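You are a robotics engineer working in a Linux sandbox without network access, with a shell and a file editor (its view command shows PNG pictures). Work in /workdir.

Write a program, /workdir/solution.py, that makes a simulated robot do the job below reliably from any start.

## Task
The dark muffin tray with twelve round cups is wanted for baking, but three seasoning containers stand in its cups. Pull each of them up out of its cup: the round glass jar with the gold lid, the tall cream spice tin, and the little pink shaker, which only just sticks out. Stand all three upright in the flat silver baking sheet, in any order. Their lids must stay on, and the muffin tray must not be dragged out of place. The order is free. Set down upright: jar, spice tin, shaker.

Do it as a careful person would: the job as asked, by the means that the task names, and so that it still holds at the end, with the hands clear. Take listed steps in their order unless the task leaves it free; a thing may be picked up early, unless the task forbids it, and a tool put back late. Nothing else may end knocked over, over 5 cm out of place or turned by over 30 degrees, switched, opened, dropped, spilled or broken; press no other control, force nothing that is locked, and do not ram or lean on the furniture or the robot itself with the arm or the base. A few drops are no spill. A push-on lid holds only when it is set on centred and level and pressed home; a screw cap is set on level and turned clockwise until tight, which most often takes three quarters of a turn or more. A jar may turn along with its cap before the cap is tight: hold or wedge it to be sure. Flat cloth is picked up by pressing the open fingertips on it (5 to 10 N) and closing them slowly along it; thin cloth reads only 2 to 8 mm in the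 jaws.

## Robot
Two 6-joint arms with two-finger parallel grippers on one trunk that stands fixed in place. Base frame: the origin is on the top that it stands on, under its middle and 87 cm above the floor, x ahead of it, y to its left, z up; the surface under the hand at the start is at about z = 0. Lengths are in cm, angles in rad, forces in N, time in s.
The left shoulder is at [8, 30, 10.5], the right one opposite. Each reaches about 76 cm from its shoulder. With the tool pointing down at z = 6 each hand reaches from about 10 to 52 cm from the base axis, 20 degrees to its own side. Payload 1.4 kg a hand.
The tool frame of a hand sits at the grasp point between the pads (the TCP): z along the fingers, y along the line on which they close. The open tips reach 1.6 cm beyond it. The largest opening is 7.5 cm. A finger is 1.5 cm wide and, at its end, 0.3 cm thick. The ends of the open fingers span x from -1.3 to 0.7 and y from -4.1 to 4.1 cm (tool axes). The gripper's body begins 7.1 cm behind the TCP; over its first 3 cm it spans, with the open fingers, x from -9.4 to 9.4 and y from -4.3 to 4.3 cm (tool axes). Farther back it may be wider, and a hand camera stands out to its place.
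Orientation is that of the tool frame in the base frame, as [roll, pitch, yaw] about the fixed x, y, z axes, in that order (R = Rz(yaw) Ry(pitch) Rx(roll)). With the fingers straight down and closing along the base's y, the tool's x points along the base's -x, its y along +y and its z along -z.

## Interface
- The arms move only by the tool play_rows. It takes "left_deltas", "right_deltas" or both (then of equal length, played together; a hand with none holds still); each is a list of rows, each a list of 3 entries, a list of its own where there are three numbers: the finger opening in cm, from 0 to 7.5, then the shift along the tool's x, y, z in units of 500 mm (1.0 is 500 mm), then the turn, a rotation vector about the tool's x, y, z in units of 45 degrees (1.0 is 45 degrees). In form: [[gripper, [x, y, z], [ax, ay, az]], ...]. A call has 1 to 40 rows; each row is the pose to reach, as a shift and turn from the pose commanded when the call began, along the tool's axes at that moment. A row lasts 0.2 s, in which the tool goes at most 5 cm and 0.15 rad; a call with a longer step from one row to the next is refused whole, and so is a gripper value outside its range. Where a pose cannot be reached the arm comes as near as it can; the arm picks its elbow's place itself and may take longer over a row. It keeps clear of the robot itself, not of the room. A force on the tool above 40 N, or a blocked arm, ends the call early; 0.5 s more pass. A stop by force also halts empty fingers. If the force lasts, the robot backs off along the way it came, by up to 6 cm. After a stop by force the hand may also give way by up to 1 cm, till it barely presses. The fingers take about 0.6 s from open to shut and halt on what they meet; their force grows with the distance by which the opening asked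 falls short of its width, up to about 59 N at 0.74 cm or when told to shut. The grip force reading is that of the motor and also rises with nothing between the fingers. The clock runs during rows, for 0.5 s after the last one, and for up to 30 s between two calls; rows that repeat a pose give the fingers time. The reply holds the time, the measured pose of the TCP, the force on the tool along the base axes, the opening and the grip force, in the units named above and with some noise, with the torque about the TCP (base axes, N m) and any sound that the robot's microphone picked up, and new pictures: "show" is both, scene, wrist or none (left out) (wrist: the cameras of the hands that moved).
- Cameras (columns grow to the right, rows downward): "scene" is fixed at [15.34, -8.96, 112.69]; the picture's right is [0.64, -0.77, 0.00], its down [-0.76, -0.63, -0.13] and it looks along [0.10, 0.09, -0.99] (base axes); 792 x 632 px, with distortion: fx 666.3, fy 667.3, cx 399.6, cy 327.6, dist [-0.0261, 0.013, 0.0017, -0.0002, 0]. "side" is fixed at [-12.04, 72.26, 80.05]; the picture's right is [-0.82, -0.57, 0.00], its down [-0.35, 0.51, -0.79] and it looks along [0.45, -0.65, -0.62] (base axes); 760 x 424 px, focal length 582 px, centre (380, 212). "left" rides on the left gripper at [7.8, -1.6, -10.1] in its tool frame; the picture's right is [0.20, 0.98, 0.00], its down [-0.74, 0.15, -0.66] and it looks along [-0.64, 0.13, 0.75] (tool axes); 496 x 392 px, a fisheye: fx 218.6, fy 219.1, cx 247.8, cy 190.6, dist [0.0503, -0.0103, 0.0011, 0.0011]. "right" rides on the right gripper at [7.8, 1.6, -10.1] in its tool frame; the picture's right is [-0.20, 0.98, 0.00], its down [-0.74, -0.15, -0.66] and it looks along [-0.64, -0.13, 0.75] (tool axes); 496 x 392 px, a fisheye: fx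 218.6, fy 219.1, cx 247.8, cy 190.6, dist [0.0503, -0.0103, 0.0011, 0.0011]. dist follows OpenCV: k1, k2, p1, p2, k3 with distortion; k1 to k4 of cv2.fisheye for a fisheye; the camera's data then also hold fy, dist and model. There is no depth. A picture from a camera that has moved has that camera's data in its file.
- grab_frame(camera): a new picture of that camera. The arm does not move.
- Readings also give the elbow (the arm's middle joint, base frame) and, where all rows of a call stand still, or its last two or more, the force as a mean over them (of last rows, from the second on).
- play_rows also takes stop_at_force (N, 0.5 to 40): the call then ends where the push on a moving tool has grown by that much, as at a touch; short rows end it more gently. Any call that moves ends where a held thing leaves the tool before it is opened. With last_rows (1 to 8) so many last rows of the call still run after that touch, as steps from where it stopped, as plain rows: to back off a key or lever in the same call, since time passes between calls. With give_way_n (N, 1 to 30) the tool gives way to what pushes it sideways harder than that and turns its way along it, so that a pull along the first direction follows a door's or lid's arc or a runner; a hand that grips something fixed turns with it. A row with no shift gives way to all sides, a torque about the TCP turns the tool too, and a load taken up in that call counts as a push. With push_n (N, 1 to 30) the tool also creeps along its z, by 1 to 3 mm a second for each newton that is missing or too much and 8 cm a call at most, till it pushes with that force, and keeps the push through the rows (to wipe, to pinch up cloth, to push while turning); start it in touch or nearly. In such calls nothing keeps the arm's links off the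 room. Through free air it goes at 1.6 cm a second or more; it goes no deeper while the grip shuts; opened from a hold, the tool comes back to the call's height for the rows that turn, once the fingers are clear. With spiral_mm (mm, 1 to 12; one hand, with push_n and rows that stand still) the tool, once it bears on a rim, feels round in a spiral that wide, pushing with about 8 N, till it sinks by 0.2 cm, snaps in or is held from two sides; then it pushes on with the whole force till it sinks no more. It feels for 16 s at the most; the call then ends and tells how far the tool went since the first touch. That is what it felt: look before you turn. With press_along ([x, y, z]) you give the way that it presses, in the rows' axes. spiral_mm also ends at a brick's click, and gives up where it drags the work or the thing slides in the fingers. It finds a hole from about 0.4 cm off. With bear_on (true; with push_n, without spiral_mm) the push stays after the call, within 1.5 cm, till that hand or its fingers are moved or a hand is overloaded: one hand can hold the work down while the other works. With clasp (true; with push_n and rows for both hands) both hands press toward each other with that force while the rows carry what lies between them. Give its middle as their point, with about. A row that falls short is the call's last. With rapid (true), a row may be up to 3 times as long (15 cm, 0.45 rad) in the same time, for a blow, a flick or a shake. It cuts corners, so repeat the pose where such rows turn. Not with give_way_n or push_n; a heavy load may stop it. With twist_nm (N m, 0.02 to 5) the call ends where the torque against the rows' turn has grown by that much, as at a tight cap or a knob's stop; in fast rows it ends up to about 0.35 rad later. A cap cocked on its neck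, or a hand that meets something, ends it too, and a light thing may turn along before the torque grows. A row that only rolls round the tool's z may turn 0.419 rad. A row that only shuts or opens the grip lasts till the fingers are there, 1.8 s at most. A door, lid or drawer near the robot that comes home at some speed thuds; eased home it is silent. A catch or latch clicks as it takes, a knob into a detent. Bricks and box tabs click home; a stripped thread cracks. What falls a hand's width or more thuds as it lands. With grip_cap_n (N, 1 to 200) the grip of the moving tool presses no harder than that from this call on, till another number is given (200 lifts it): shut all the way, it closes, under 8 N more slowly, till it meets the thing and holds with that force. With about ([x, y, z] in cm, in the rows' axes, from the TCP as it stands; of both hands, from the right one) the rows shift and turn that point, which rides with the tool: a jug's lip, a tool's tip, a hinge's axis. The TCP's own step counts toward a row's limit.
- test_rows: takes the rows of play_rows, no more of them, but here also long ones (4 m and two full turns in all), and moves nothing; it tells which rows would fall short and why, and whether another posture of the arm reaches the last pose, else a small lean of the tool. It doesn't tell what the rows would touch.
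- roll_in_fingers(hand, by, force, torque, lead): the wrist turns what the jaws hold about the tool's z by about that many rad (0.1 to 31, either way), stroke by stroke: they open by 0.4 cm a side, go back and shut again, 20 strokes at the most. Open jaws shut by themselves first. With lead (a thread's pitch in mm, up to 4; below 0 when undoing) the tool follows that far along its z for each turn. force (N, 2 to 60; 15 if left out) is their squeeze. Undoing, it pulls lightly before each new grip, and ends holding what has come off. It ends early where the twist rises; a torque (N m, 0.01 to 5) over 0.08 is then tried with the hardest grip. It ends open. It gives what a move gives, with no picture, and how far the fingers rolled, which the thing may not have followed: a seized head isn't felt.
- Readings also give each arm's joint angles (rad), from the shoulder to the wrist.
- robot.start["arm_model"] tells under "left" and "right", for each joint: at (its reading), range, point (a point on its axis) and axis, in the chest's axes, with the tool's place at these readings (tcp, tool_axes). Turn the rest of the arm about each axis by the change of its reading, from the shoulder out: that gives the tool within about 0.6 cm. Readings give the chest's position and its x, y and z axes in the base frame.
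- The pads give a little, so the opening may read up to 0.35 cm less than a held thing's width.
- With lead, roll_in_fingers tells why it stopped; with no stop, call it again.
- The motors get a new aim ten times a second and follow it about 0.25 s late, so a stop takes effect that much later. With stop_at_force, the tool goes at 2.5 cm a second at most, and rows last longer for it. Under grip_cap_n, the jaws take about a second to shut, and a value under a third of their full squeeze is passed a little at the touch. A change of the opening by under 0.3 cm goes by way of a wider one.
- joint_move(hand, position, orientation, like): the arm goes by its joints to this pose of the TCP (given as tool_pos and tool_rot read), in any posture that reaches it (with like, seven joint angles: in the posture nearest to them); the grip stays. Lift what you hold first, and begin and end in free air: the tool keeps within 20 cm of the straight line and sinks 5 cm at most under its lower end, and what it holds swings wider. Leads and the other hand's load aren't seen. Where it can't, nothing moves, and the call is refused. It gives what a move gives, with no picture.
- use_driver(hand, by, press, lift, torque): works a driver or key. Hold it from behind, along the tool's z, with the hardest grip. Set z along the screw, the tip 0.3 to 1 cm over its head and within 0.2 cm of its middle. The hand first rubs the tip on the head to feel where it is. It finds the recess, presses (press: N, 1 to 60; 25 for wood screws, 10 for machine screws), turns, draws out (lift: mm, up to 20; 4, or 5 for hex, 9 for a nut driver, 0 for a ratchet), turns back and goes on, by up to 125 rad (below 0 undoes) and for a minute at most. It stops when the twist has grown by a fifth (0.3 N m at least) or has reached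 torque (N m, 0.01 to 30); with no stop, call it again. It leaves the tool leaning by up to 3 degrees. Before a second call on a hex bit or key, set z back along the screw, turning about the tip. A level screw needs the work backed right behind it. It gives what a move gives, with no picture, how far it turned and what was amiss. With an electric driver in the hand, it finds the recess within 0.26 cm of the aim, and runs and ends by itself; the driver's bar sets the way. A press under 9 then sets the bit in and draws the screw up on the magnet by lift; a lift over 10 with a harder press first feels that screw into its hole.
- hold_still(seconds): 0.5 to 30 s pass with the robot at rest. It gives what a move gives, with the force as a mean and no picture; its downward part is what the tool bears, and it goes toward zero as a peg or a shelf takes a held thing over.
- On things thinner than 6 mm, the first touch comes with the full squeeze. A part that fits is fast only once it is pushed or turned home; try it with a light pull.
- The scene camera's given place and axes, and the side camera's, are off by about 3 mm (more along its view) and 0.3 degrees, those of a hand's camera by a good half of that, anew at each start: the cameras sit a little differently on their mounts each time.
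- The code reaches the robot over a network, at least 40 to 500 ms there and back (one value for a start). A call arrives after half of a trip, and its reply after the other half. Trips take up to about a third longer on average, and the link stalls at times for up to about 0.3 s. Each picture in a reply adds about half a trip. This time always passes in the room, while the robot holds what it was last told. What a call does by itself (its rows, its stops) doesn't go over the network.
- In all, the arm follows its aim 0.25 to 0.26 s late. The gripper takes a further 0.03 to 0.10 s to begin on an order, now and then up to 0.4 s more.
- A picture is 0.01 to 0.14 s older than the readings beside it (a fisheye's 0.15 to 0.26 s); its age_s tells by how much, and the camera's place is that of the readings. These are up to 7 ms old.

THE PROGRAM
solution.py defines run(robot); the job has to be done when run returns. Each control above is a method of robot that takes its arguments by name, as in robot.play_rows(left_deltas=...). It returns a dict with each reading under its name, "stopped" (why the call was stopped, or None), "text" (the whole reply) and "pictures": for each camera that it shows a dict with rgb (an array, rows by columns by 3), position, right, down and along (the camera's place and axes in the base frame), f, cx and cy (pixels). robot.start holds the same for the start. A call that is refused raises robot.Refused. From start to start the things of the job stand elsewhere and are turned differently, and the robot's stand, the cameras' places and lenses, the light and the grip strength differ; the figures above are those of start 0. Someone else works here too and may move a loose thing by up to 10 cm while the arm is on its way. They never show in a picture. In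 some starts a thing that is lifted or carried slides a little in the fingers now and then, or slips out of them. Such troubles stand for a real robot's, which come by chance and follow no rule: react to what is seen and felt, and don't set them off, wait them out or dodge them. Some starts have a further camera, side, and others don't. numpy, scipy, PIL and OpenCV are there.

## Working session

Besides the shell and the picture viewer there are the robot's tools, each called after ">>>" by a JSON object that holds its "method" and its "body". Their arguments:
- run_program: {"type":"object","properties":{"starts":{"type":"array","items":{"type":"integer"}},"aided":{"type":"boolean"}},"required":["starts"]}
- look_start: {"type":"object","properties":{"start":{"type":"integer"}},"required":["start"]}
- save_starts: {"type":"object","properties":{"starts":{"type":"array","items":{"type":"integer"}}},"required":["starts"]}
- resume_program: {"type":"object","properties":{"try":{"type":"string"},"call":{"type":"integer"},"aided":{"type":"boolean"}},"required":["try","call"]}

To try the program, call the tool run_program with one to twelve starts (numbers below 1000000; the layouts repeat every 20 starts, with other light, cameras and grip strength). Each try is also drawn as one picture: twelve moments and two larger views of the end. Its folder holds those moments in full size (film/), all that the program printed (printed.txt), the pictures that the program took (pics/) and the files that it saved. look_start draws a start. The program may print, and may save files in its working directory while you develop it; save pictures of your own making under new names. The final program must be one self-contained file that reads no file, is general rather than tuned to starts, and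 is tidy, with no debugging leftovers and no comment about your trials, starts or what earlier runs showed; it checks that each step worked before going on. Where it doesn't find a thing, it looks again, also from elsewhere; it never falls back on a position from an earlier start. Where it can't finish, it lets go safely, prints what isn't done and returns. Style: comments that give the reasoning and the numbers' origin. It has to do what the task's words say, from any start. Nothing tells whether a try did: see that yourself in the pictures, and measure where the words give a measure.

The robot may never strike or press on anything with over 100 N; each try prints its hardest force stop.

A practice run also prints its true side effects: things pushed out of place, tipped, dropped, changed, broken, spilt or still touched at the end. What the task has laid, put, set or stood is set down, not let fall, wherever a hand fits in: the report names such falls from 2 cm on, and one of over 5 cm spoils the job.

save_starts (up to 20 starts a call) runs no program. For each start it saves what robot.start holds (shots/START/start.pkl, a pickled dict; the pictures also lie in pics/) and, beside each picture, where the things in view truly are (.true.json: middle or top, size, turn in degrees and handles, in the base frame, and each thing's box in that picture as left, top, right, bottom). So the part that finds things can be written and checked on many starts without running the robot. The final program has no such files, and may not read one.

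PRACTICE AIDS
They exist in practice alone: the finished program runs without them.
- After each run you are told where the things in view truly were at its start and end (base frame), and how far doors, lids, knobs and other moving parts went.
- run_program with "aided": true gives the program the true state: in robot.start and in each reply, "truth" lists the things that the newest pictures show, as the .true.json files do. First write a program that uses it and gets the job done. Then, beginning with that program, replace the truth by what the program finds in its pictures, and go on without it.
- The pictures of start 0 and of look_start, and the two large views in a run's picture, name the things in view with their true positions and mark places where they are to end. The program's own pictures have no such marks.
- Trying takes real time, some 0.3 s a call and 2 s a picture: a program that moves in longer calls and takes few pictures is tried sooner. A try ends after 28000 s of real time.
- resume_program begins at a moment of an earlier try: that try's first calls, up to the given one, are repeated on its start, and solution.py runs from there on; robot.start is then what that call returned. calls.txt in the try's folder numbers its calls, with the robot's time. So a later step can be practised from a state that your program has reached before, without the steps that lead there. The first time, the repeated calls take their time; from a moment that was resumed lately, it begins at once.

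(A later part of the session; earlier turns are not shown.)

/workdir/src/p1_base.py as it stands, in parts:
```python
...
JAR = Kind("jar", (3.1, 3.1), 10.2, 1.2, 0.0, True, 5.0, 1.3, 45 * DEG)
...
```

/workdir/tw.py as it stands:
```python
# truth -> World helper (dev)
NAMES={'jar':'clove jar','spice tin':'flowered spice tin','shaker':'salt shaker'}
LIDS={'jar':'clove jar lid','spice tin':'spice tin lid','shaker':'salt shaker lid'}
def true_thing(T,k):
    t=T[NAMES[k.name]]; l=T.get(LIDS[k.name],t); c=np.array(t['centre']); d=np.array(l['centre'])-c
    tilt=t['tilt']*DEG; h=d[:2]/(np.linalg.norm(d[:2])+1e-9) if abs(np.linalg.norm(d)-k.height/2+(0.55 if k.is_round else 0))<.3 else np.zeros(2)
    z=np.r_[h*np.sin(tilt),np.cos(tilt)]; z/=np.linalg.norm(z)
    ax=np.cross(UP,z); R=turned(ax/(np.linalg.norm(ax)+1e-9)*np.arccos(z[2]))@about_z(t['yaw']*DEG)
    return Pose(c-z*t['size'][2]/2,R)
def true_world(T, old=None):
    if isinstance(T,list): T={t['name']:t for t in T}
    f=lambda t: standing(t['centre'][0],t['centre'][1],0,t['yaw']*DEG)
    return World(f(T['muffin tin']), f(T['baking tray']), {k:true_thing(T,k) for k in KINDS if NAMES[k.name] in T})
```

```bash
cd /workdir; for s in 2 4 19 24 44 39 64; do echo start $s; grep -E 'XX|!!' runs/011_start$s/detail.txt | grep -v -E 'XX off|righted' | sed 's/np.float64//; s/\([0-9]\.[0-9][0-9]\)[0-9]*/\1/g' | cut -c1-4,14-120; done
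```

```text
start 2
 14  lean spice tin 35.12 3.5
 25  first [-0.7  0.1  4.2] ((4.80), 2, 2)
 63  spi 4 hold 3.2 -0.4 lift slid 1.5 out 0.0 swing -4 lid 4.82 tilt 5/5 op 3.4
151  spi 15 hold 3.2 0 lift slid 2.5 out -0.4 swing -14 lid 4.88 tilt 15/15 op 3.4
217  spi 23 hold 3.2 -0.8 lift slid 0.7 out 0.0 swing 0 lid 4.80 tilt 1/1 op 3.4
222  end spice tin 23 ((4.80), 0, 0)
238  lean jar 37.30 6.2
251  first [-0.  -0.   4.9] ((4.60), 0, 0)
309  jar 7 hold 5.0 -0.4 lift slid 2.6 out 0.0 swing 0 lid 4.60 tilt 1/1 op 6.05
340  jar 11 hold 5.0 0.4 carry slid 0.6 out -0.1 swing -2 lid 4.51 tilt 3/3 op 6.0
364  jar 14 hold 5.0 0.4 carry slid 4.6 out 0.9 swing 0 lid 4.51 tilt 2/2 op 6.03
388  end jar 17 ((4.50), 0, 0)
402  lean shaker 26.48 2.8
416  Trouble: the right hand was stopped: stopped in row 2 (right hand): the force on the tool passed its limit
start 4
 14  lean spice tin 25.12 3.5
 18  Trouble: there is no way to stand the spice tin on the sheet.
 32  lean jar 17.26 6.2
 43  first [-1.7 -0.1  5.2] ((4.50), 0, 0)
 88  jar 5 hold 5.0 0.4 carry slid 4.9 out 0.5 swing 0 lid 4.60 tilt 0/0 op 6.01
171  end jar 17 ((4.50), 0, 0)
188  lean shaker 19.34 2.8
201  first [-0.7  0.1  4. ] ((2.31), 6, 7)
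342  end shaker 17 ((2.5), 0, 0)
347  Not done: the jar does not stand on the baking sheet.
347  Not done: the spice tin does not stand on the baking sheet.
start 19
 14  lean spice tin 35.33 3.5
 25  first [-0.4  0.2  4.6] ((4.80), 1, 1)
 80  spi 6 hold 3.2 0 lift slid 0.7 out -0.1 swing -4 lid 4.82 tilt 5/5 op 3.4
104  spi 9 hold 3.2 0 lift slid 0.8 out -0.0 swing -1 lid 4.90 tilt 2/2 op 3.43
128  spi 12 hold 3.2 0 lift slid 0.7 out 0.0 swing 0 lid 4.80 tilt 1/1 op 3.4
145  spi 14 hold 3.2 -0.8 lift slid 0.7 out 0.1 swing 0 lid 4.80 tilt 0/0 op 3.4
218  end spice tin 23 ((4.80), 0, 0)
234  lean jar 39.40 6.2
249  first [-1.6  2.8  7.1] ((4.51), 5, 5)
286  jar 4 hold 5.0 -0.4 lift slid 0.4 out -0.1 swing 0 lid 4.50 tilt 1/1 op 6.1
303  jar 6 hold 5.0 0 lift slid 3.7 out -0.1 swing 0 lid 4.50 tilt 0/0 op 6.21
321  jar 8 hold 5.0 0.4 carry slid 0.7 out -0.1 swing -2 lid 4.61 tilt 3/3 op 6.0
330  jar 9 hold 5.0 0 lift slid 0.4 out -0.1 swing 0 lid 4.60 tilt 1/1 op 6.0
340  jar 10 hold 5.0 -0.4 lift slid 0.6 out -0.2 swing 0 lid 4.60 tilt 0/0 op 6.01
343  jar 10 hold 5.0 -0.4 carry slid 5.2 out 0.4 swing 0 lid 4.50 tilt 1/1 op 6.06
365  jar 13 hold 5.0 -0.4 lift slid 3.9 out -0.4 swing 0 lid 4.50 tilt 0/0 op 6.02
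390  jar 16 hold 5.0 -0.4 carry slid 4.9 out 0.2 swing 0 lid 4.50 tilt 0/0 op 6.06
399  end jar 17 ((4.50), 0, 0)
413  lean shaker 28.93 2.8
427  first [-0.5  0.1  3.5] ((2.40), 4, 4)
463  sha 4 hold 2.1 0 lift slid 0.4 out -0.1 swing 0 lid 2.40 tilt 1/1 op 2.71
559  end shaker 17 ((2.5), 0, 0)
start 24
 14  lean spice tin 24.06 3.5
 25  first [-0.5 -0.   4.3] ((4.80), 1, 1)
 40  spi 1 hold 3.2 -0.4 carry slid 0.5 out -0.0 swing 0 lid 4.80 tilt 1/1 op 3.41
 48  spi 2 hold 3.2 -0.8 lift slid 1.1 out 0.1 swing 0 lid 4.90 tilt 0/0 op 3.41
175  spi 19 hold 3.2 -0.4 lift slid 1.1 out 0.1 swing -2 lid 4.80 tilt 3/3 op 3.41
178  spi 19 hold 3.2 -0.4 carry slid 1.7 out 0.1 swing -3 lid 4.91 tilt 4/4 op 3.41
195  spi 21 hold 3.2 0 lift slid 0.6 out 0.1 swing -2 lid 4.81 tilt 3/3 op 3.41
213  end spice tin 23 ((4.80), 0, 0)
228  lean jar 43.03 6.2
240  first [-0.  -0.   5.4] ((4.50), 2, 2)
255  jar 1 hold 5.0 -0.4 carry slid 4.3 out 0.2 swing 0 lid 4.50 tilt 0/0 op 6.05
323  jar 12 hold 5.0 0 lift slid 0.5 out 0.0 swing 0 lid 4.60 tilt 1/1 op 5.99
351  jar 16 hold 5.0 -0.4 carry slid 4.7 out 0.3 swing 0 lid 4.50 tilt 0/0 op 6.02
359  end jar 17 ((4.50), 0, 0)
376  lean shaker 20.98 2.8
390  first [-0.6  0.1  3.6] ((2.30), 4, 4)
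519  end shaker 17 ((2.5), 0, 0)
start 44
 14  lean spice tin 24.64 3.5
 24  first [-0.4  0.   4.3] ((4.80), 1, 1)
 46  spi 2 hold 3.2 -0.8 lift slid 1.4 out 0.1 swing 0 lid 4.90 tilt 1/1 op 3.41
 70  spi 5 hold 3.2 -0.8 lift slid 1.5 out 0.0 swing -2 lid 4.81 tilt 3/3 op 3.41
 73  spi 5 hold 3.2 -0.8 carry slid 2.1 out -0.1 swing -3 lid 4.81 tilt 4/4 op 3.41
 89  spi 7 hold 3.2 -0.4 carry slid 0.7 out 0.1 swing 0 lid 4.80 tilt 1/1 op 3.41
103  spi 9 hold 3.2 0 lift slid 1.6 out -0.2 swing -12 lid 4.82 tilt 13/13 op 3.41
121  spi 11 hold 3.2 -0.8 lift slid 1.2 out 0.1 swing 0 lid 4.80 tilt 0/0 op 3.41
150  spi 15 hold 3.2 0 lift slid 1.7 out -0.1 swing -10 lid 4.89 tilt 11/11 op 3.41
205  spi 22 hold 3.2 -0.4 lift slid 0.8 out 0.0 swing 0 lid 4.80 tilt 1/1 op 3.41
215  end spice tin 23 ((4.80), 0, 0)
232  lean jar 34.52 6.2
245  first [-0.1 -0.2  5. ] ((4.60), 1, 1)
290  jar 5 hold 5.0 0.4 carry slid 4.5 out 1.3 swing 0 lid 4.50 tilt 1/1 op 6.1
360  jar 14 hold 5.0 0.4 carry slid 0.5 out 0.0 swing 0 lid 4.50 tilt 1/1 op 5.99
387  end jar 17 ((4.50), 0, 0)
401  lean shaker 20.76 2.8
414  first [-0.6 -0.1  3.7] ((2.40), 2, 2)
429  sha 1 hold 2.1 0 lift slid 0.4 out 0.1 swing 0 lid 2.40 tilt 0/0 op 2.7
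501  sha 11 hold 2.1 -0.4 lift slid 0.4 out 0.1 swing 0 lid 2.50 tilt 1/1 op 2.7
547  end shaker 17 ((2.50), 0, 0)
start 39
 14  lean spice tin 29.82 3.5
 25  first [-0.4  0.2  3.9] ((4.80), 1, 1)
 33  spi 0 hold 3.2 0 lift slid 1.6 out 0.1 swing 0 lid 4.80 tilt 1/1 op 3.4
 66  spi 4 hold 3.2 -0.4 carry slid 0.6 out 0.0 swing 0 lid 4.80 tilt 1/1 op 3.4
112  spi 10 hold 3.2 -0.4 lift slid 1.4 out -0.1 swing -6 lid 4.83 tilt 7/7 op 3.4
171  spi 18 hold 3.2 0 lift slid 1.2 out -0.0 swing 0 lid 4.80 tilt 1/1 op 3.4
213  end spice tin 23 ((4.80), 0, 0)
229  lean jar 45.74 6.2
243  first [0.  0.1 5.1] ((4.51), 3, 3)
300  jar 7 hold 5.0 -0.4 lift slid 0.5 out -0.0 swing 0 lid 4.60 tilt 1/1 op 5.98
337  jar 12 hold 5.0 0 lift slid 2.7 out -0.1 swing 0 lid 4.60 tilt 1/1 op 6.0
376  end jar 17 ((4.50), 0, 0)
391  lean shaker 25.83 3.4
405  first [-0.   1.1  3.7] ((2.40), 2, 3)
536  end shaker 17 ((2.40), 0, 0)
start 64
 14  lean spice tin 24.52 3.5
 24  first [-0.6 -0.1  4.4] ((4.80), 1, 1)
105  spi 10 hold 3.2 -0.4 lift slid 0.9 out -0.0 swing 0 lid 4.90 tilt 1/1 op 3.4
113  spi 11 hold 3.2 -0.8 lift slid 0.5 out 0.1 swing 0 lid 4.80 tilt 1/1 op 3.51
139  spi 14 hold 3.2 -0.8 lift slid 0.9 out 0.1 swing 0 lid 4.80 tilt 0/0 op 3.4
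156  spi 16 hold 3.2 -0.4 lift slid 0.7 out 0.0 swing 0 lid 4.90 tilt 0/0 op 3.4
165  spi 17 hold 3.2 -0.8 lift slid 0.7 out 0.2 swing 0 lid 4.90 tilt 1/1 op 3.4
198  spi 21 hold 3.2 0 lift slid 1.7 out -0.1 swing -2 lid 4.91 tilt 3/3 op 3.4
201  spi 21 hold 3.2 0 carry slid 3.1 out -0.0 swing -11 lid 4.92 tilt 12/12 op 3.42
211  spi 22 hold 3.2 -0.4 lift slid 2.2 out 0.1 swing -6 lid 4.94 tilt 7/7 op 3.4
221  spi 23 hold 3.2 -0.8 lift slid 1.0 out 0.2 swing 0 lid 4.90 tilt 1/1 op 3.4
224  end spice tin 23 ((4.9), 0, 0)
240  lean jar 34.83 6.2
254  first [-0.8  1.5  9.9] ((4.54), 7, 7)
373  jar 15 hold 5.0 0 carry slid 0.8 out -0.0 swing -1 lid 4.60 tilt 2/2 op 5.98
381  jar 16 hold 5.0 -0.4 lift slid 3.8 out 0.1 swing 0 lid 4.60 tilt 1/1 op 6.03
393  end jar 17 ((4.50), 0, 0)
407  lean shaker 20.66 2.8
422  Trouble: the left hand was stopped: stopped in row 3 (left hand): the force on the tool passed its limit a
```

```bash
cd /workdir
for r in "2 402,417" "64 407,423" "4 14,19" "64 240,254" "19 234,249"; do set -- $r; echo "--- $1"; awk -v a=${2%,*} -v b=${2#*,} '$1>=a && $1<=b' runs/011_start$1/detail.txt | grep -v XX | cut -c1-135; done
```

```text
--- 2
402 grip   r t783 [35.5  3.   4. ] err [ 0.09 -0.01 -0.12] 0.2 F [-2.2, -1.6, 0.5] op 2.7 g 59.1  
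403 lift   r t786 [35.5  3.1  9.4] err [-0.03  0.13 -0.43] 0.4 F [0.1, 0.1, -1.7] op 2.7 g 58.9  
404 lift   held [-0.5  0.   3.5] tilt 1 TRUE d[0.  0.2 0.1] ang 1 (tilt 0)
405 carry  r t793 [ 24.6 -31.2   8.7] err [0.15 0.04 0.4 ] 0.4 F [-0.6, -1.0, 1.5] op 2.7 g 58.7  
406 carry  held [-0.6 -0.   3.6] tilt 0 TRUE d[ 0.1 -0.2 -0.1] ang 0 (tilt 0)
408 down   r t798 [ 24.3 -31.3   5.4] err [-0.05 -0.15  0.08] 0.2 F [0.1, 1.4, 1.2] op 2.7 g 58.8  
409 down   r t799 [ 24.2 -31.4   5.1] err [-0.1  -0.02  0.05] 0.1 F [0.9, 1.5, 0.5] op 2.7 g 59.0  
410 down   r t800 [ 24.2 -31.3   4.6] err [ 0.02  0.04 -0.11] 0.1 F [0.2, -0.2, 1.0] op 2.7 g 58.7  
411 down   r t802 [ 24.2 -31.3   4.3] err [ 0.01 -0.01  0.12] 0.1 F [0.4, 0.6, 1.5] op 2.7 g 59.4  
412 down   r t803 [ 24.2 -31.3   3.8] err [ 0.03  0.05 -0.04] 0.1 F [-0.3, -0.5, 1.8] op 2.7 g 58.6  
413 down   r t804 [ 24.2 -31.3   3.7] err [-0.04 -0.03  0.22] 0.4 F [-1.3, -0.2, 16.3] op 2.7 g 59.5  
414 down   r t806 [ 24.2 -31.5   3.4] err [ 0.04 -0.15  0.15] 0.4 F [-4.5, 3.4, 26.0] op 2.7 g 59.0  
415 down   r t807 [ 24.2 -31.5   3.3] err [-0.07 -0.05  0.24] 0.3 F [-4.3, 4.9, 35.1] op 2.7 g 59.0  
416 down   r t808 [ 24.5 -31.6   3.5] err [ 0.28 -0.07  0.67] 0.8 F [-1.6, 1.3, 12.5] op 2.7 g 59.4 stopped in row 2 (right hand): the 
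416 down   !! Trouble: the right hand was stopped: stopped in row 2 (right hand): the force on the tool passed its limit at 50 N (the r
417 back   r t812 [ 24.6 -31.5   3.7] err [0.15 0.03 0.2 ] 0.5 F [0.8, -0.3, -0.3] op 3.9 g 0.1  
--- 64
407 grip   l t742 [33.4 -3.3  3.9] err [-0.04  0.   -0.15] 0.3 F [1.8, -2.6, 1.5] op 2.71 g 52.2  
408 lift   l t744 [33.5 -3.4  9.7] err [ 0.11 -0.14 -0.14] 0.4 F [-1.1, 2.7, -1.3] op 2.71 g 52.2  
409 lift   held [-0.4  0.1  3.4] tilt 2 TRUE d[-0.  -0.   0.1] ang 2 (tilt 0)
410 carry  l t750 [28.8 26.7  8.5] err [-0.08  0.13  0.31] 1.0 F [0.9, -0.8, 0.7] op 2.71 g 52.3  
411 carry  held [-0.5  0.1  3.5] tilt 0 TRUE d[-0.4 -0.1 -0.4] ang 2 (tilt 2)
413 down   l t754 [28.8 26.6  5.4] err [0.02 0.01 0.12] 0.4 F [0.2, 0.9, 1.3] op 2.71 g 52.0  
414 down   l t756 [28.8 26.7  5. ] err [ 0.02  0.05 -0.01] 0.2 F [-0.1, 0.6, 0.5] op 2.71 g 51.9  
415 down   l t757 [28.9 26.7  4.5] err [ 0.05 -0.03 -0.11] 0.1 F [-0.5, 0.6, 1.6] op 2.71 g 52.0  
416 down   l t758 [28.8 26.6  4.2] err [-0.08 -0.02  0.1 ] 0.0 F [1.7, -0.1, 1.6] op 2.71 g 51.9  
417 down   l t759 [28.9 26.7  3.8] err [ 0.08  0.07 -0.02] 0.1 F [0.0, -0.1, 1.4] op 2.71 g 51.6  
418 down   l t761 [28.9 26.6  3.5] err [ 0.03 -0.06  0.12] 0.2 F [-0.8, 0.3, 8.2] op 2.71 g 52.0  
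419 down   l t762 [28.9 26.7  3.4] err [-0.02  0.01  0.3 ] 0.3 F [-1.5, 1.4, 19.9] op 2.71 g 52.0  
420 down   l t763 [29.  26.5  3.1] err [ 0.1  -0.17  0.06] 0.3 F [-2.4, 1.7, 21.6] op 2.73 g 51.9  
421 down   l t764 [28.9 26.4  2.8] err [-0.11 -0.03  0.14] 0.2 F [-3.7, 3.2, 32.6] op 2.73 g 52.3  
422 down   l t766 [29.2 26.4  3.2] err [ 0.33 -0.06  0.81] 0.9 F [-2.3, 1.9, 16.8] op 2.73 g 51.9 stopped in row 3 (left hand): the for
422 down   !! Trouble: the left hand was stopped: stopped in row 3 (left hand): the force on the tool passed its limit at 44 N (the rea
423 back   l t768 [29.  26.4  2.8] err [-0.25 -0.01 -0.4 ] 0.5 F [0.1, 0.8, 2.3] op 3.93 g 0.1  
--- 4
 14 grip   r t47 [ 42.7 -19.2   7.2] err [0.1  0.04 0.08] 0.4 F [-3.6, -1.4, 3.2] op 3.41 g 52.3  
 15 lift   r t49 [ 42.7 -19.2  10.3] err [-0.01  0.01 -0.27] 0.4 F [-0.7, -0.7, -2.3] op 3.41 g 52.1  
 16 lift   held [ 0.2 -0.1  5.9] tilt 13 TRUE d[-0.   0.2  0. ] ang 0 (tilt 12)
 17 lift   r t52 [ 42.6 -19.2  12.5] err [-0.06  0.03 -0.14] 0.1 F [0.5, 0.0, -1.3] op 3.41 g 52.2  
 18 lift   held [ 0.2 -0.1  6.1] tilt 15 TRUE d[0.1 0.2 0.1] ang 0 (tilt 14)
 18 carry  !! Trouble: there is no way to stand the spice tin on the sheet.
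 19 back   r t56 [ 42.6 -19.3  12.6] err [ 0.   -0.05  0.1 ] 0.2 F [1.4, 1.8, 0.4] op 6.51 g 0.1  
--- 64
240 grip   l t438 [ 25.7 -11.6   7.9] err [ 0.13 -0.14  0.05] 0.2 F [-0.5, 0.3, -0.3] op 6.13 g 51.9  
241 lift   l t440 [ 25.6 -11.5  11.1] err [-0.11  0.11 -0.35] 0.8 F [-0.2, 2.3, -4.1] op 6.13 g 52.2  
242 lift   held [ 0.2 -0.2  4.8] tilt 2 TRUE d[-0.1 -0.   0.2] ang 1 (tilt 2)
243 carry  l t446 [36.4 18.5 10.2] err [ 0.79 -0.31  0.57] 2.6 F [0.1, 0.4, 7.4] op 6.01 g 51.9  
244 carry  held [-0.8  1.5  8.7] tilt 18 TRUE d[-0.7  0.3  0.3] ang 9 (tilt 8)
246 carry  l t451 [33.1 20.3 12.5] err [-0.99  0.39 -1.02] 3.8 F [-0.1, -1.5, -0.1] op 6.01 g 51.7  
247 carry  held [-0.8  1.6  8.7] tilt 0 TRUE d[-0.3  0.2  0.4] ang 5 (tilt 4)
249 down   l t455 [33.9 20.  10.6] err [-0.05 -0.05  0.07] 0.5 F [0.1, -0.2, -0.3] op 6.01 g 51.4  
250 down   l t456 [33.9 19.9 10.2] err [ 0.   -0.02  0.01] 0.0 F [1.1, -0.4, 0.0] op 6.01 g 51.7  
251 down   l t458 [33.9 19.8  9.8] err [ 0.02 -0.12 -0.05] 0.2 F [0.2, 1.2, -0.9] op 6.01 g 51.7  
252 down   l t459 [34.3 19.7  9.7] err [ 0.38 -0.1   0.36] 1.0 F [-0.6, 0.4, 2.3] op 6.01 g 51.9  
253 down   l t460 [34.6 19.7  9.7] err [ 0.33 -0.03  0.34] 1.1 F [-0.6, 0.2, 4.1] op 6.01 g 51.9  
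254 down   held [-0.8  1.5  9.9] tilt 6 TRUE d[-0.1  0.  -0.7] ang 0 (tilt 6)
--- 19
234 grip   l t408 [ 21.2 -19.9   7.9] err [ 0.08 -0.06  0.02] 0.4 F [-2.6, 4.9, -0.4] op 6.12 g 56.7  
235 lift   l t410 [ 21.3 -19.9  11. ] err [ 0.01  0.01 -0.44] 0.2 F [1.7, -5.8, 0.3] op 5.59 g 27.0  
236 lift   held [-1.4  2.7  7.4] tilt 29 TRUE d[-0.1 -0.1 -0.1] ang 1 (tilt 27)
237 lift   l t412 [ 21.2 -19.7  15.8] err [-0.03  0.21  0.07] 0.3 F [-1.3, 5.2, -4.1] op 5.57 g 56.4  
238 lift   held [-1.5  2.6  7.3] tilt 30 TRUE d[ 0.1  0.1 -0. ] ang 2 (tilt 27)
239 carry  l t419 [25.3 13.4 11.5] err [-0.14 -0.1  -0.65] 1.6 F [-2.4, 0.4, -0.5] op 5.5 g 52.3  
240 carry  held [-1.5  2.8  7.3] tilt 4 TRUE d[ 0.2  0.1 -0.5] ang 2 (tilt 1)
242 down   l t423 [25.6 13.5  9.3] err [ 0.09 -0.06  0.03] 0.7 F [-1.4, 0.2, 0.4] op 5.51 g 53.0  
243 down   l t424 [25.6 13.5  8.9] err [ 0.    0.01 -0.01] 0.0 F [-0.3, -0.3, -0.7] op 5.51 g 52.8  
244 down   l t425 [25.6 13.4  8.6] err [-0.01 -0.05  0.04] 0.1 F [0.8, -2.1, -0.8] op 5.45 g 49.6  
245 down   l t426 [25.7 13.5  8.1] err [ 0.1   0.04 -0.03] 0.1 F [-1.6, 0.8, -0.8] op 5.45 g 49.2  
246 down   l t428 [25.6 13.5  7.7] err [-0.08  0.   -0.04] 0.2 F [-1.2, 0.1, -0.4] op 5.45 g 49.7  
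247 down   l t429 [25.8 13.3  7.6] err [ 0.24 -0.22  0.31] 1.0 F [-0.7, 0.6, 1.6] op 5.45 g 49.5  
248 down   l t430 [26.  13.1  7.5] err [ 0.19 -0.15  0.31] 1.1 F [-0.8, -0.3, 2.9] op 5.45 g 48.9  
249 down   held [-1.6  2.8  7.1] tilt 6 TRUE d[ 0.2 -0.1 -0.6] ang 1 (tilt 4)
```

```bash
cd /workdir && cat build.sh && wc -l src/*.py && cat src/p1_base.py
```

```text
#!/bin/bash
# build.sh dev|final
cd /workdir
if [ "$1" = final ]; then for f in src/p?_*.py; do grep -v '# DEV$' $f; echo; echo; done | sed -e :a -e '/^\n*$/{$d;N;ba' -e '}' > solution.py
else for f in src/p?_*.py tw.py src/dev.py $2; do cat $f; echo; echo; done > solution.py; fi
python3 -c "import ast;ast.parse(open('solution.py').read())" && wc -l solution.py
   35 src/dev.py
  321 src/p1_base.py
  519 src/p2_vision.py
  224 src/p3_plan.py
  375 src/p4_act.py
   19 src/rec.py
  104 src/x1.py
   25 src/x2.py
   32 src/x3.py
   52 src/x4.py
 1706 total
"""Move the jar, the spice tin and the shaker from the muffin tray to the baking sheet.

Lengths are in cm, angles in rad, forces in N; places are in the base frame.
"""
import itertools
from contextlib import contextmanager
from dataclasses import dataclass, field, replace
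from functools import cached_property

import cv2
import numpy as np
from scipy.ndimage import gaussian_filter1d, maximum_filter1d, median_filter, uniform_filter1d
from scipy.spatial.transform import Rotation, Slerp

UP = np.array([0.0, 0.0, 1.0])
DEG = np.pi / 180

# ------------------------------------------------------------------ the things

# Measured sizes of the muffin tray (four by three conical cups) and of the baking sheet.
TRAY_HALF, TRAY_CORNER, TRAY_TOP = (17.5, 13.25), 2.5, 3.3
CUPS = np.array([(u, v) for u in (-12, -4, 4, 12) for v in (-8.25, 0, 8.25)])
CUP_RIM, CUP_BOTTOM = 3.5, 0.4
CUP_THROAT, CUP_SEAT = 2.8, 3.0      # what is wider than this radius comes to rest at this height
SHEET_HALF, SHEET_CORNER, SHEET_TOP = (19.5, 13.5), 2.3, 1.8
SHEET_FLOOR_HALF, SHEET_FLOOR = (17.75, 11.75), 0.4


@dataclass(frozen=True, eq=False)
class Kind:
    name: str
    half: tuple        # half length and half width of the body
    height: float      # with the lid
    lid: float         # height of the lid
    brim: float        # how far the lid juts out
    is_round: bool
    hold: float        # the pads pinch it this high over its foot: a little over its weight's middle
    play: float        # how much wider than the body the jaws open on the way in
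    lean: float        # best lean of the fingers from straight down


JAR = Kind("jar", (3.1, 3.1), 10.2, 1.2, 0.0, True, 5.0, 1.3, 45 * DEG)
TIN = Kind("spice tin", (2.5, 1.75), 9.6, 0.5, 0.1, False, 5.3, 3.0, 45 * DEG)
SHAKER = Kind("shaker", (1.7, 1.4), 4.7, 0.5, 0.0, False, 2.7, 1.1, 30 * DEG)
KINDS = (JAR, TIN, SHAKER)


def about_z(angle):
    """Rotation matrices about the vertical."""
    cos, sin = np.cos(angle), np.sin(angle)
    return np.stack([cos, -sin, 0 * cos, sin, cos, 0 * cos, 0 * cos, 0 * cos, 0 * cos + 1], -1).reshape(np.shape(angle) + (3, 3))


def turned(rotvec):
    return Rotation.from_rotvec(np.reshape(rotvec, (-1, 3))).as_matrix().reshape(np.shape(rotvec) + (3,))


def turn_between(start, end):
    """Rotation vector, in base axes, that takes the axes `start` to `end`."""
    return Rotation.from_matrix(end @ start.T).as_rotvec()


def wrap(angle):
    return (angle + np.pi) % (2 * np.pi) - np.pi


@dataclass
class Pose:
    """A place and axes (columns). Both may have leading dimensions, for many poses at once."""
    at: np.ndarray
    axes: np.ndarray

    def __getitem__(self, index):
        return Pose(self.at[index], self.axes[index])

    def __matmul__(self, other):
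        return Pose(self.at + (self.axes @ other.at[..., None])[..., 0], self.axes @ other.axes)

    def inverse(self):
        back = np.swapaxes(self.axes, -1, -2)
        return Pose(-(back @ self.at[..., None])[..., 0], back)

    def place(self, points):
        """Points given in this frame, in the base frame."""
        return points @ np.swapaxes(self.axes, -1, -2) + self.at[..., None, :]

    def local(self, points):
        """Points of the base frame, in this (single) frame."""
        return (points - self.at) @ self.axes

    def shifted(self, by):
        return Pose(self.at + by, self.axes)

    def backed(self, by):
        """Moved back along its own z."""
        return Pose(self.at - by * self.axes[..., 2], self.axes)

    @property
    def yaw(self):
        return np.arctan2(self.axes[..., 1, 0], self.axes[..., 0, 0])


def standing(x, y, z, yaw):
    x, y, z, yaw = np.broadcast_arrays(x, y, z, yaw)
    return Pose(np.stack([x, y, z], -1).astype(float), about_z(yaw))


def leaning(at, heading, lean):
    """Tool poses whose jaws close level and whose fingers lean from straight down toward `heading`."""
    heading, lean, _ = np.broadcast_arrays(heading, lean, np.asarray(at)[..., 0])
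    ch, sh, cl, sl = np.cos(heading), np.sin(heading), np.cos(lean), np.sin(lean)
    columns = ([-cl * ch, -cl * sh, -sl], [-sh, ch, 0 * ch], [sl * ch, sl * sh, -cl])
    axes = np.stack([np.stack(c, -1) for c in columns], -1)
    return Pose(np.broadcast_to(at, heading.shape + (3,)).astype(float), axes)


@dataclass
class World:
    """Where things are. A thing's frame lies in the middle of its foot, with x along its length."""
    tray: Pose
    sheet: Pose
    things: dict = field(default_factory=dict)

    def without(self, kind):
        return replace(self, things={k: p for k, p in self.things.items() if k is not kind})

    def with_thing(self, kind, pose):
        return replace(self, things={**self.things, kind: pose})


def outside(points, half):
    """Distance of points from a rectangle round the origin, negative inside."""
    dx, dy = np.abs(points[..., 0]) - half[0], np.abs(points[..., 1]) - half[1]
    return joined(dx, dy)


def joined(a, b):
    """Signed distance from a body, given the signed distances along two crossing directions."""
    return np.hypot(np.maximum(a, 0), np.maximum(b, 0)) + np.minimum(np.maximum(a, b), 0)


def from_thing(kind, pose, points):
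    q = pose.local(points)
    side = np.hypot(q[..., 0], q[..., 1]) - kind.half[0] if kind.is_round else outside(q, kind.half)
    return joined(side, np.abs(q[..., 2] - kind.height / 2) - kind.height / 2)


def skin(kind):
    """Points round a thing, from its foot to its top."""
    angle = np.arange(8) * np.pi / 4
    ring = np.stack([np.cos(angle), np.sin(angle)], -1)
    ring = (ring if kind.is_round else np.round(ring)) * kind.half
    return np.array([(x, y, z) for z in np.linspace(0, kind.height, 5) for x, y in ring])


def middle_of(kind, pose):
    return Pose(pose.at + pose.axes[..., 2] * kind.height / 2, pose.axes)


def tilt_of(pose):
    return np.arccos(np.clip(pose.axes[..., 2, 2], -1, 1))


def from_ground(world, points):
    """Distance from the counter, the sheet's rim and the tray, the latter taken as a solid block."""
    z = points[..., 2]
    tray = joined(outside(world.tray.local(points), TRAY_HALF), z - TRAY_TOP)
    rim_half = (SHEET_HALF[0] - SHEET_FLOOR_HALF[0]) / 2
    rim = joined(np.abs(outside(world.sheet.local(points), SHEET_HALF) + rim_half) - rim_half, z - SHEET_TOP)
    return np.minimum(np.minimum(tray, rim), z - SHEET_FLOOR)


def ground_height(world, points, throat=CUP_THROAT):
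    """What a thing comes to rest on under these points."""
    in_tray, in_sheet = world.tray.local(points), world.sheet.local(points)
    column = np.clip(np.floor(in_tray[..., 0] / 8) * 8 + 4, -12, 12)
    row = np.clip(np.round(in_tray[..., 1] / 8.25), -1, 1) * 8.25
    off_cup = np.hypot(in_tray[..., 0] - column, in_tray[..., 1] - row)
    return np.select([outside(in_sheet, SHEET_FLOOR_HALF) < 0, outside(in_sheet, SHEET_HALF) < 0,
                      outside(in_tray, TRAY_HALF) > 0, off_cup < throat, off_cup < CUP_RIM],
                     [SHEET_FLOOR, SHEET_TOP, 0, CUP_BOTTOM, CUP_SEAT], TRAY_TOP)


def from_things(world, points):
    gap = np.full(points.shape[:-1], np.inf)
    for kind, pose in world.things.items():
        gap = np.minimum(gap, from_thing(kind, pose, points))
    return gap


# ------------------------------------------------------------------ the arms

FULL_OPENING = 7.5
FINGER_TIPS = 1.6      # beyond the TCP
PINCH = 0.9            # the pads press hardest near their tips, this far beyond the TCP
MAST_RADIUS, SHOULDER_RADIUS = 5.5, 6.0      # the trunk at the origin and the arms' own mounts


def finger_corners(opening):
    """The corners of each finger, in tool axes."""
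    one = np.array([(0.7, 0, 1.6), (-1.3, 0, 1.6), (0.7, 0.3, 1.6), (-1.3, 0.3, 1.6), (0.7, 1.2, -1.5), (0.7, 3.1, -5.6),
                    (0.7, 2.8, -7.1), (0.7, 0, -7.1), (-7.5, 0, -7.1)]) + (0, opening / 2, 0)
    return np.array([one, one * (1, -1, 1)])


def tool_reading(reply, side):
    return Pose(np.array(reply[f"{side}_tool_pos"]), Rotation.from_euler("xyz", reply[f"{side}_tool_rot"]).as_matrix())


class Linkage:
    """One arm: a base turn, three parallel pitch joints, a wrist yaw and a roll whose axes cross."""

    def __init__(self, side, start):
        model, chest = start["arm_model"][side], np.array(start["chest position"])
        point, axis = np.array(model["point"]) + chest, np.array(model["axis"])
        self.side, self.sign = side, 1 if side == "left" else -1
        self.base = point[0, :2]
        self.shoulder = np.linalg.norm(point[1, :2] - self.base), point[1, 2]
        forearm = point[4] - point[3]
        cross = point[6] + axis[6] * ((point[5] - point[6]) @ axis[6])
        self.links = [np.linalg.norm(v) for v in (point[3] - point[1], forearm, cross - point[4])]
        self.cross = np.array(model["tool_axes"]) @ (cross - model["tcp"] - chest)
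        # The forearm is cranked: it does not point the way that the joint readings add up to.
        self.crank = model["at"][1] + model["at"][3] - np.arctan2(np.linalg.norm(forearm[:2]), forearm[2])
        self.limits = np.array(model["range"])[[1, 3, 4, 5, 6]]
        # The readings err as if each joint's zero were off by a degree or two, and besides by small
        # shifts of the base and of the tool. These twelve numbers are learnt from the hand's camera.
        self.offsets = np.zeros(12)
        self.doubt = np.diag(np.square([1.7 * DEG] * 6 + [0.7, 0.7, 0.15] + [0.2] * 3))
        self.home = self.joint_motions(tool_reading(start, side))[:3]

    def bearing(self, at):
        return np.arctan2(at[..., 1] - self.base[1], at[..., 0] - self.base[0])

    def distance(self, at):
        return np.linalg.norm(at[..., :2] - self.base, axis=-1)

    def solve(self, tool):
        """For tool poses: the reserve to the limits of reach (cm), the wrist's yaw and the joints' places."""
        upper, fore, short = self.links
        cross = tool.at + tool.axes @ self.cross
        bearing = self.bearing(cross)
        out = about_z(bearing)[..., 0]
        across = np.cross(UP, out)
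        x, z = tool.axes[..., 0], tool.axes[..., 2]
        yaw = np.arcsin(np.clip((z * across).sum(-1), -1, 1))
        pitch = np.arctan2((z * out).sum(-1), z[..., 2]) % (2 * np.pi)

        def pointing(angle):
            return out * np.sin(angle)[..., None] + UP * np.cos(angle)[..., None]

        shoulder = np.append(self.base, self.shoulder[1]) + out * self.shoulder[0]
        wrist = cross - short * pointing(pitch)
        span = np.linalg.norm(wrist - shoulder, axis=-1)
        bend = np.arccos(np.clip((span ** 2 - upper ** 2 - fore ** 2) / (2 * upper * fore), -1, 1))
        raised = (np.arctan2(((wrist - shoulder) * out).sum(-1), (wrist - shoulder)[..., 2])
                  - np.arctan2(fore * np.sin(bend), upper + fore * np.cos(bend)))
        unrolled = np.cross(across, pointing(pitch))
        roll = np.arctan2((x * np.cross(z, unrolled)).sum(-1), (x * unrolled).sum(-1))
        joints = np.stack([raised, bend + self.crank, pitch - raised - bend - self.crank, yaw + np.pi / 2, roll], -1)
        to_limit = np.minimum(joints - self.limits[:, 0], self.limits[:, 1] - joints).min(-1)
        # An angle counts by the arc that it moves the tool through, on a lever of about 15 cm.
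        reserve = np.minimum(upper + fore - span, 15 * np.minimum(to_limit, 110 * DEG - np.abs(bearing)))
        return reserve, yaw, np.stack([shoulder, shoulder + upper * pointing(raised), wrist, cross], -2)

    def joint_motions(self, tool):
        """The tool's shift and turn (rows) for a small turn of each joint (columns)."""
        shoulder, elbow, wrist, cross = np.moveaxis(self.solve(tool)[2], -2, 0)
        across = about_z(self.bearing(cross))[..., 1]
        base = 0 * cross + np.append(self.base, 0)
        axes = np.stack([0 * cross + UP, across, across, across, np.cross(across, cross - wrist) / self.links[2],
                         tool.axes[..., 2]], -2)
        levers = tool.at[..., None, :] - np.stack([base, shoulder, elbow, wrist, cross, cross], -2)
        return np.swapaxes(np.concatenate([np.cross(axes, levers), axes], -1), -1, -2)

    def error_terms(self, tool):
        """How the tool's error depends on the offsets. Its place reads about true where the arm starts."""
        terms = np.zeros(tool.at.shape[:-1] + (6, 12))
        terms[..., :6] = self.joint_motions(tool)
        terms[..., :3, :6] -= self.home
        terms[..., :3, 6:9], terms[..., :3, 9:] = np.eye(3), tool.axes
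        return terms

    def corrected(self, tool, near, sign):
        error = sign * self.error_terms(near) @ self.offsets
        return Pose(tool.at + error[..., :3], turned(error[..., 3:]) @ tool.axes)

    def as_true(self, read):
        return self.corrected(read, read, 1)

    def as_read(self, true):
        return self.corrected(true, self.corrected(true, true, -1), -1)

    def learn(self, read, error, information):
        """A Kalman update by the error that is left at this pose, as the hand's camera has measured it."""
        # Sag and friction add about a millimetre and a third of a degree from one pose to the next.
        self.doubt = self.doubt + np.diag(np.square([0.2 * DEG] * 6 + [0.1] * 6))
        terms = self.error_terms(read)
        self.doubt = np.linalg.inv(np.linalg.inv(self.doubt) + terms.T @ information @ terms)
        self.offsets = self.offsets + self.doubt @ terms.T @ information @ error

    def hand_balls(self):
        """Balls (x, y, z, radius in tool axes) that cover the gripper's body, its motor and its camera."""
        body = [(x, y, -8.6, 1.7) for x in (0, -4, -8) for y in (-3.3, 0, 3.3)]
        motor = [(-4.4, 0, z, 3.4) for z in (-12, -16)]
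        camera = [(7.8, -1.6 * self.sign, -10.1, 2.0), (5, -1.1 * self.sign, -11.5, 1.2), (2, -0.5 * self.sign, -13, 1.2)]
        return np.array(body + motor + camera)

    @staticmethod
    def finger_balls(opening):
        """The same for the fingers: thin at the tips, ribbed and broad toward the body."""
        one = np.array([(-0.3, 0.1, 0.9, 0.8), (-0.4, 0.4, -1.2, 1.0), (-0.5, 1.0, -3.6, 1.3), (-0.5, 1.6, -6.2, 1.6),
                        (-3.5, 0.3, -3.5, 1.0), (-6.5, 0.3, -6.2, 1.0)]) + (0, opening / 2, 0, 0)
        return np.concatenate([one, one * (1, -1, 1, 1)])

    @staticmethod
    def arm_balls(joints):
        """Centres and radii of balls along the upper arm, the forearm and the wrist."""
        share = np.array([0.25, 0.5, 0.75, 1.0])[:, None]
        centres = [joints[..., k, None, :] * (1 - share) + joints[..., k + 1, None, :] * share for k in range(3)]
        return np.concatenate(centres, -2), np.array([4, 4, 4.5, 6, 5, 4, 4, 5, 4.5, 4.5, 4.5, 4.5])
```

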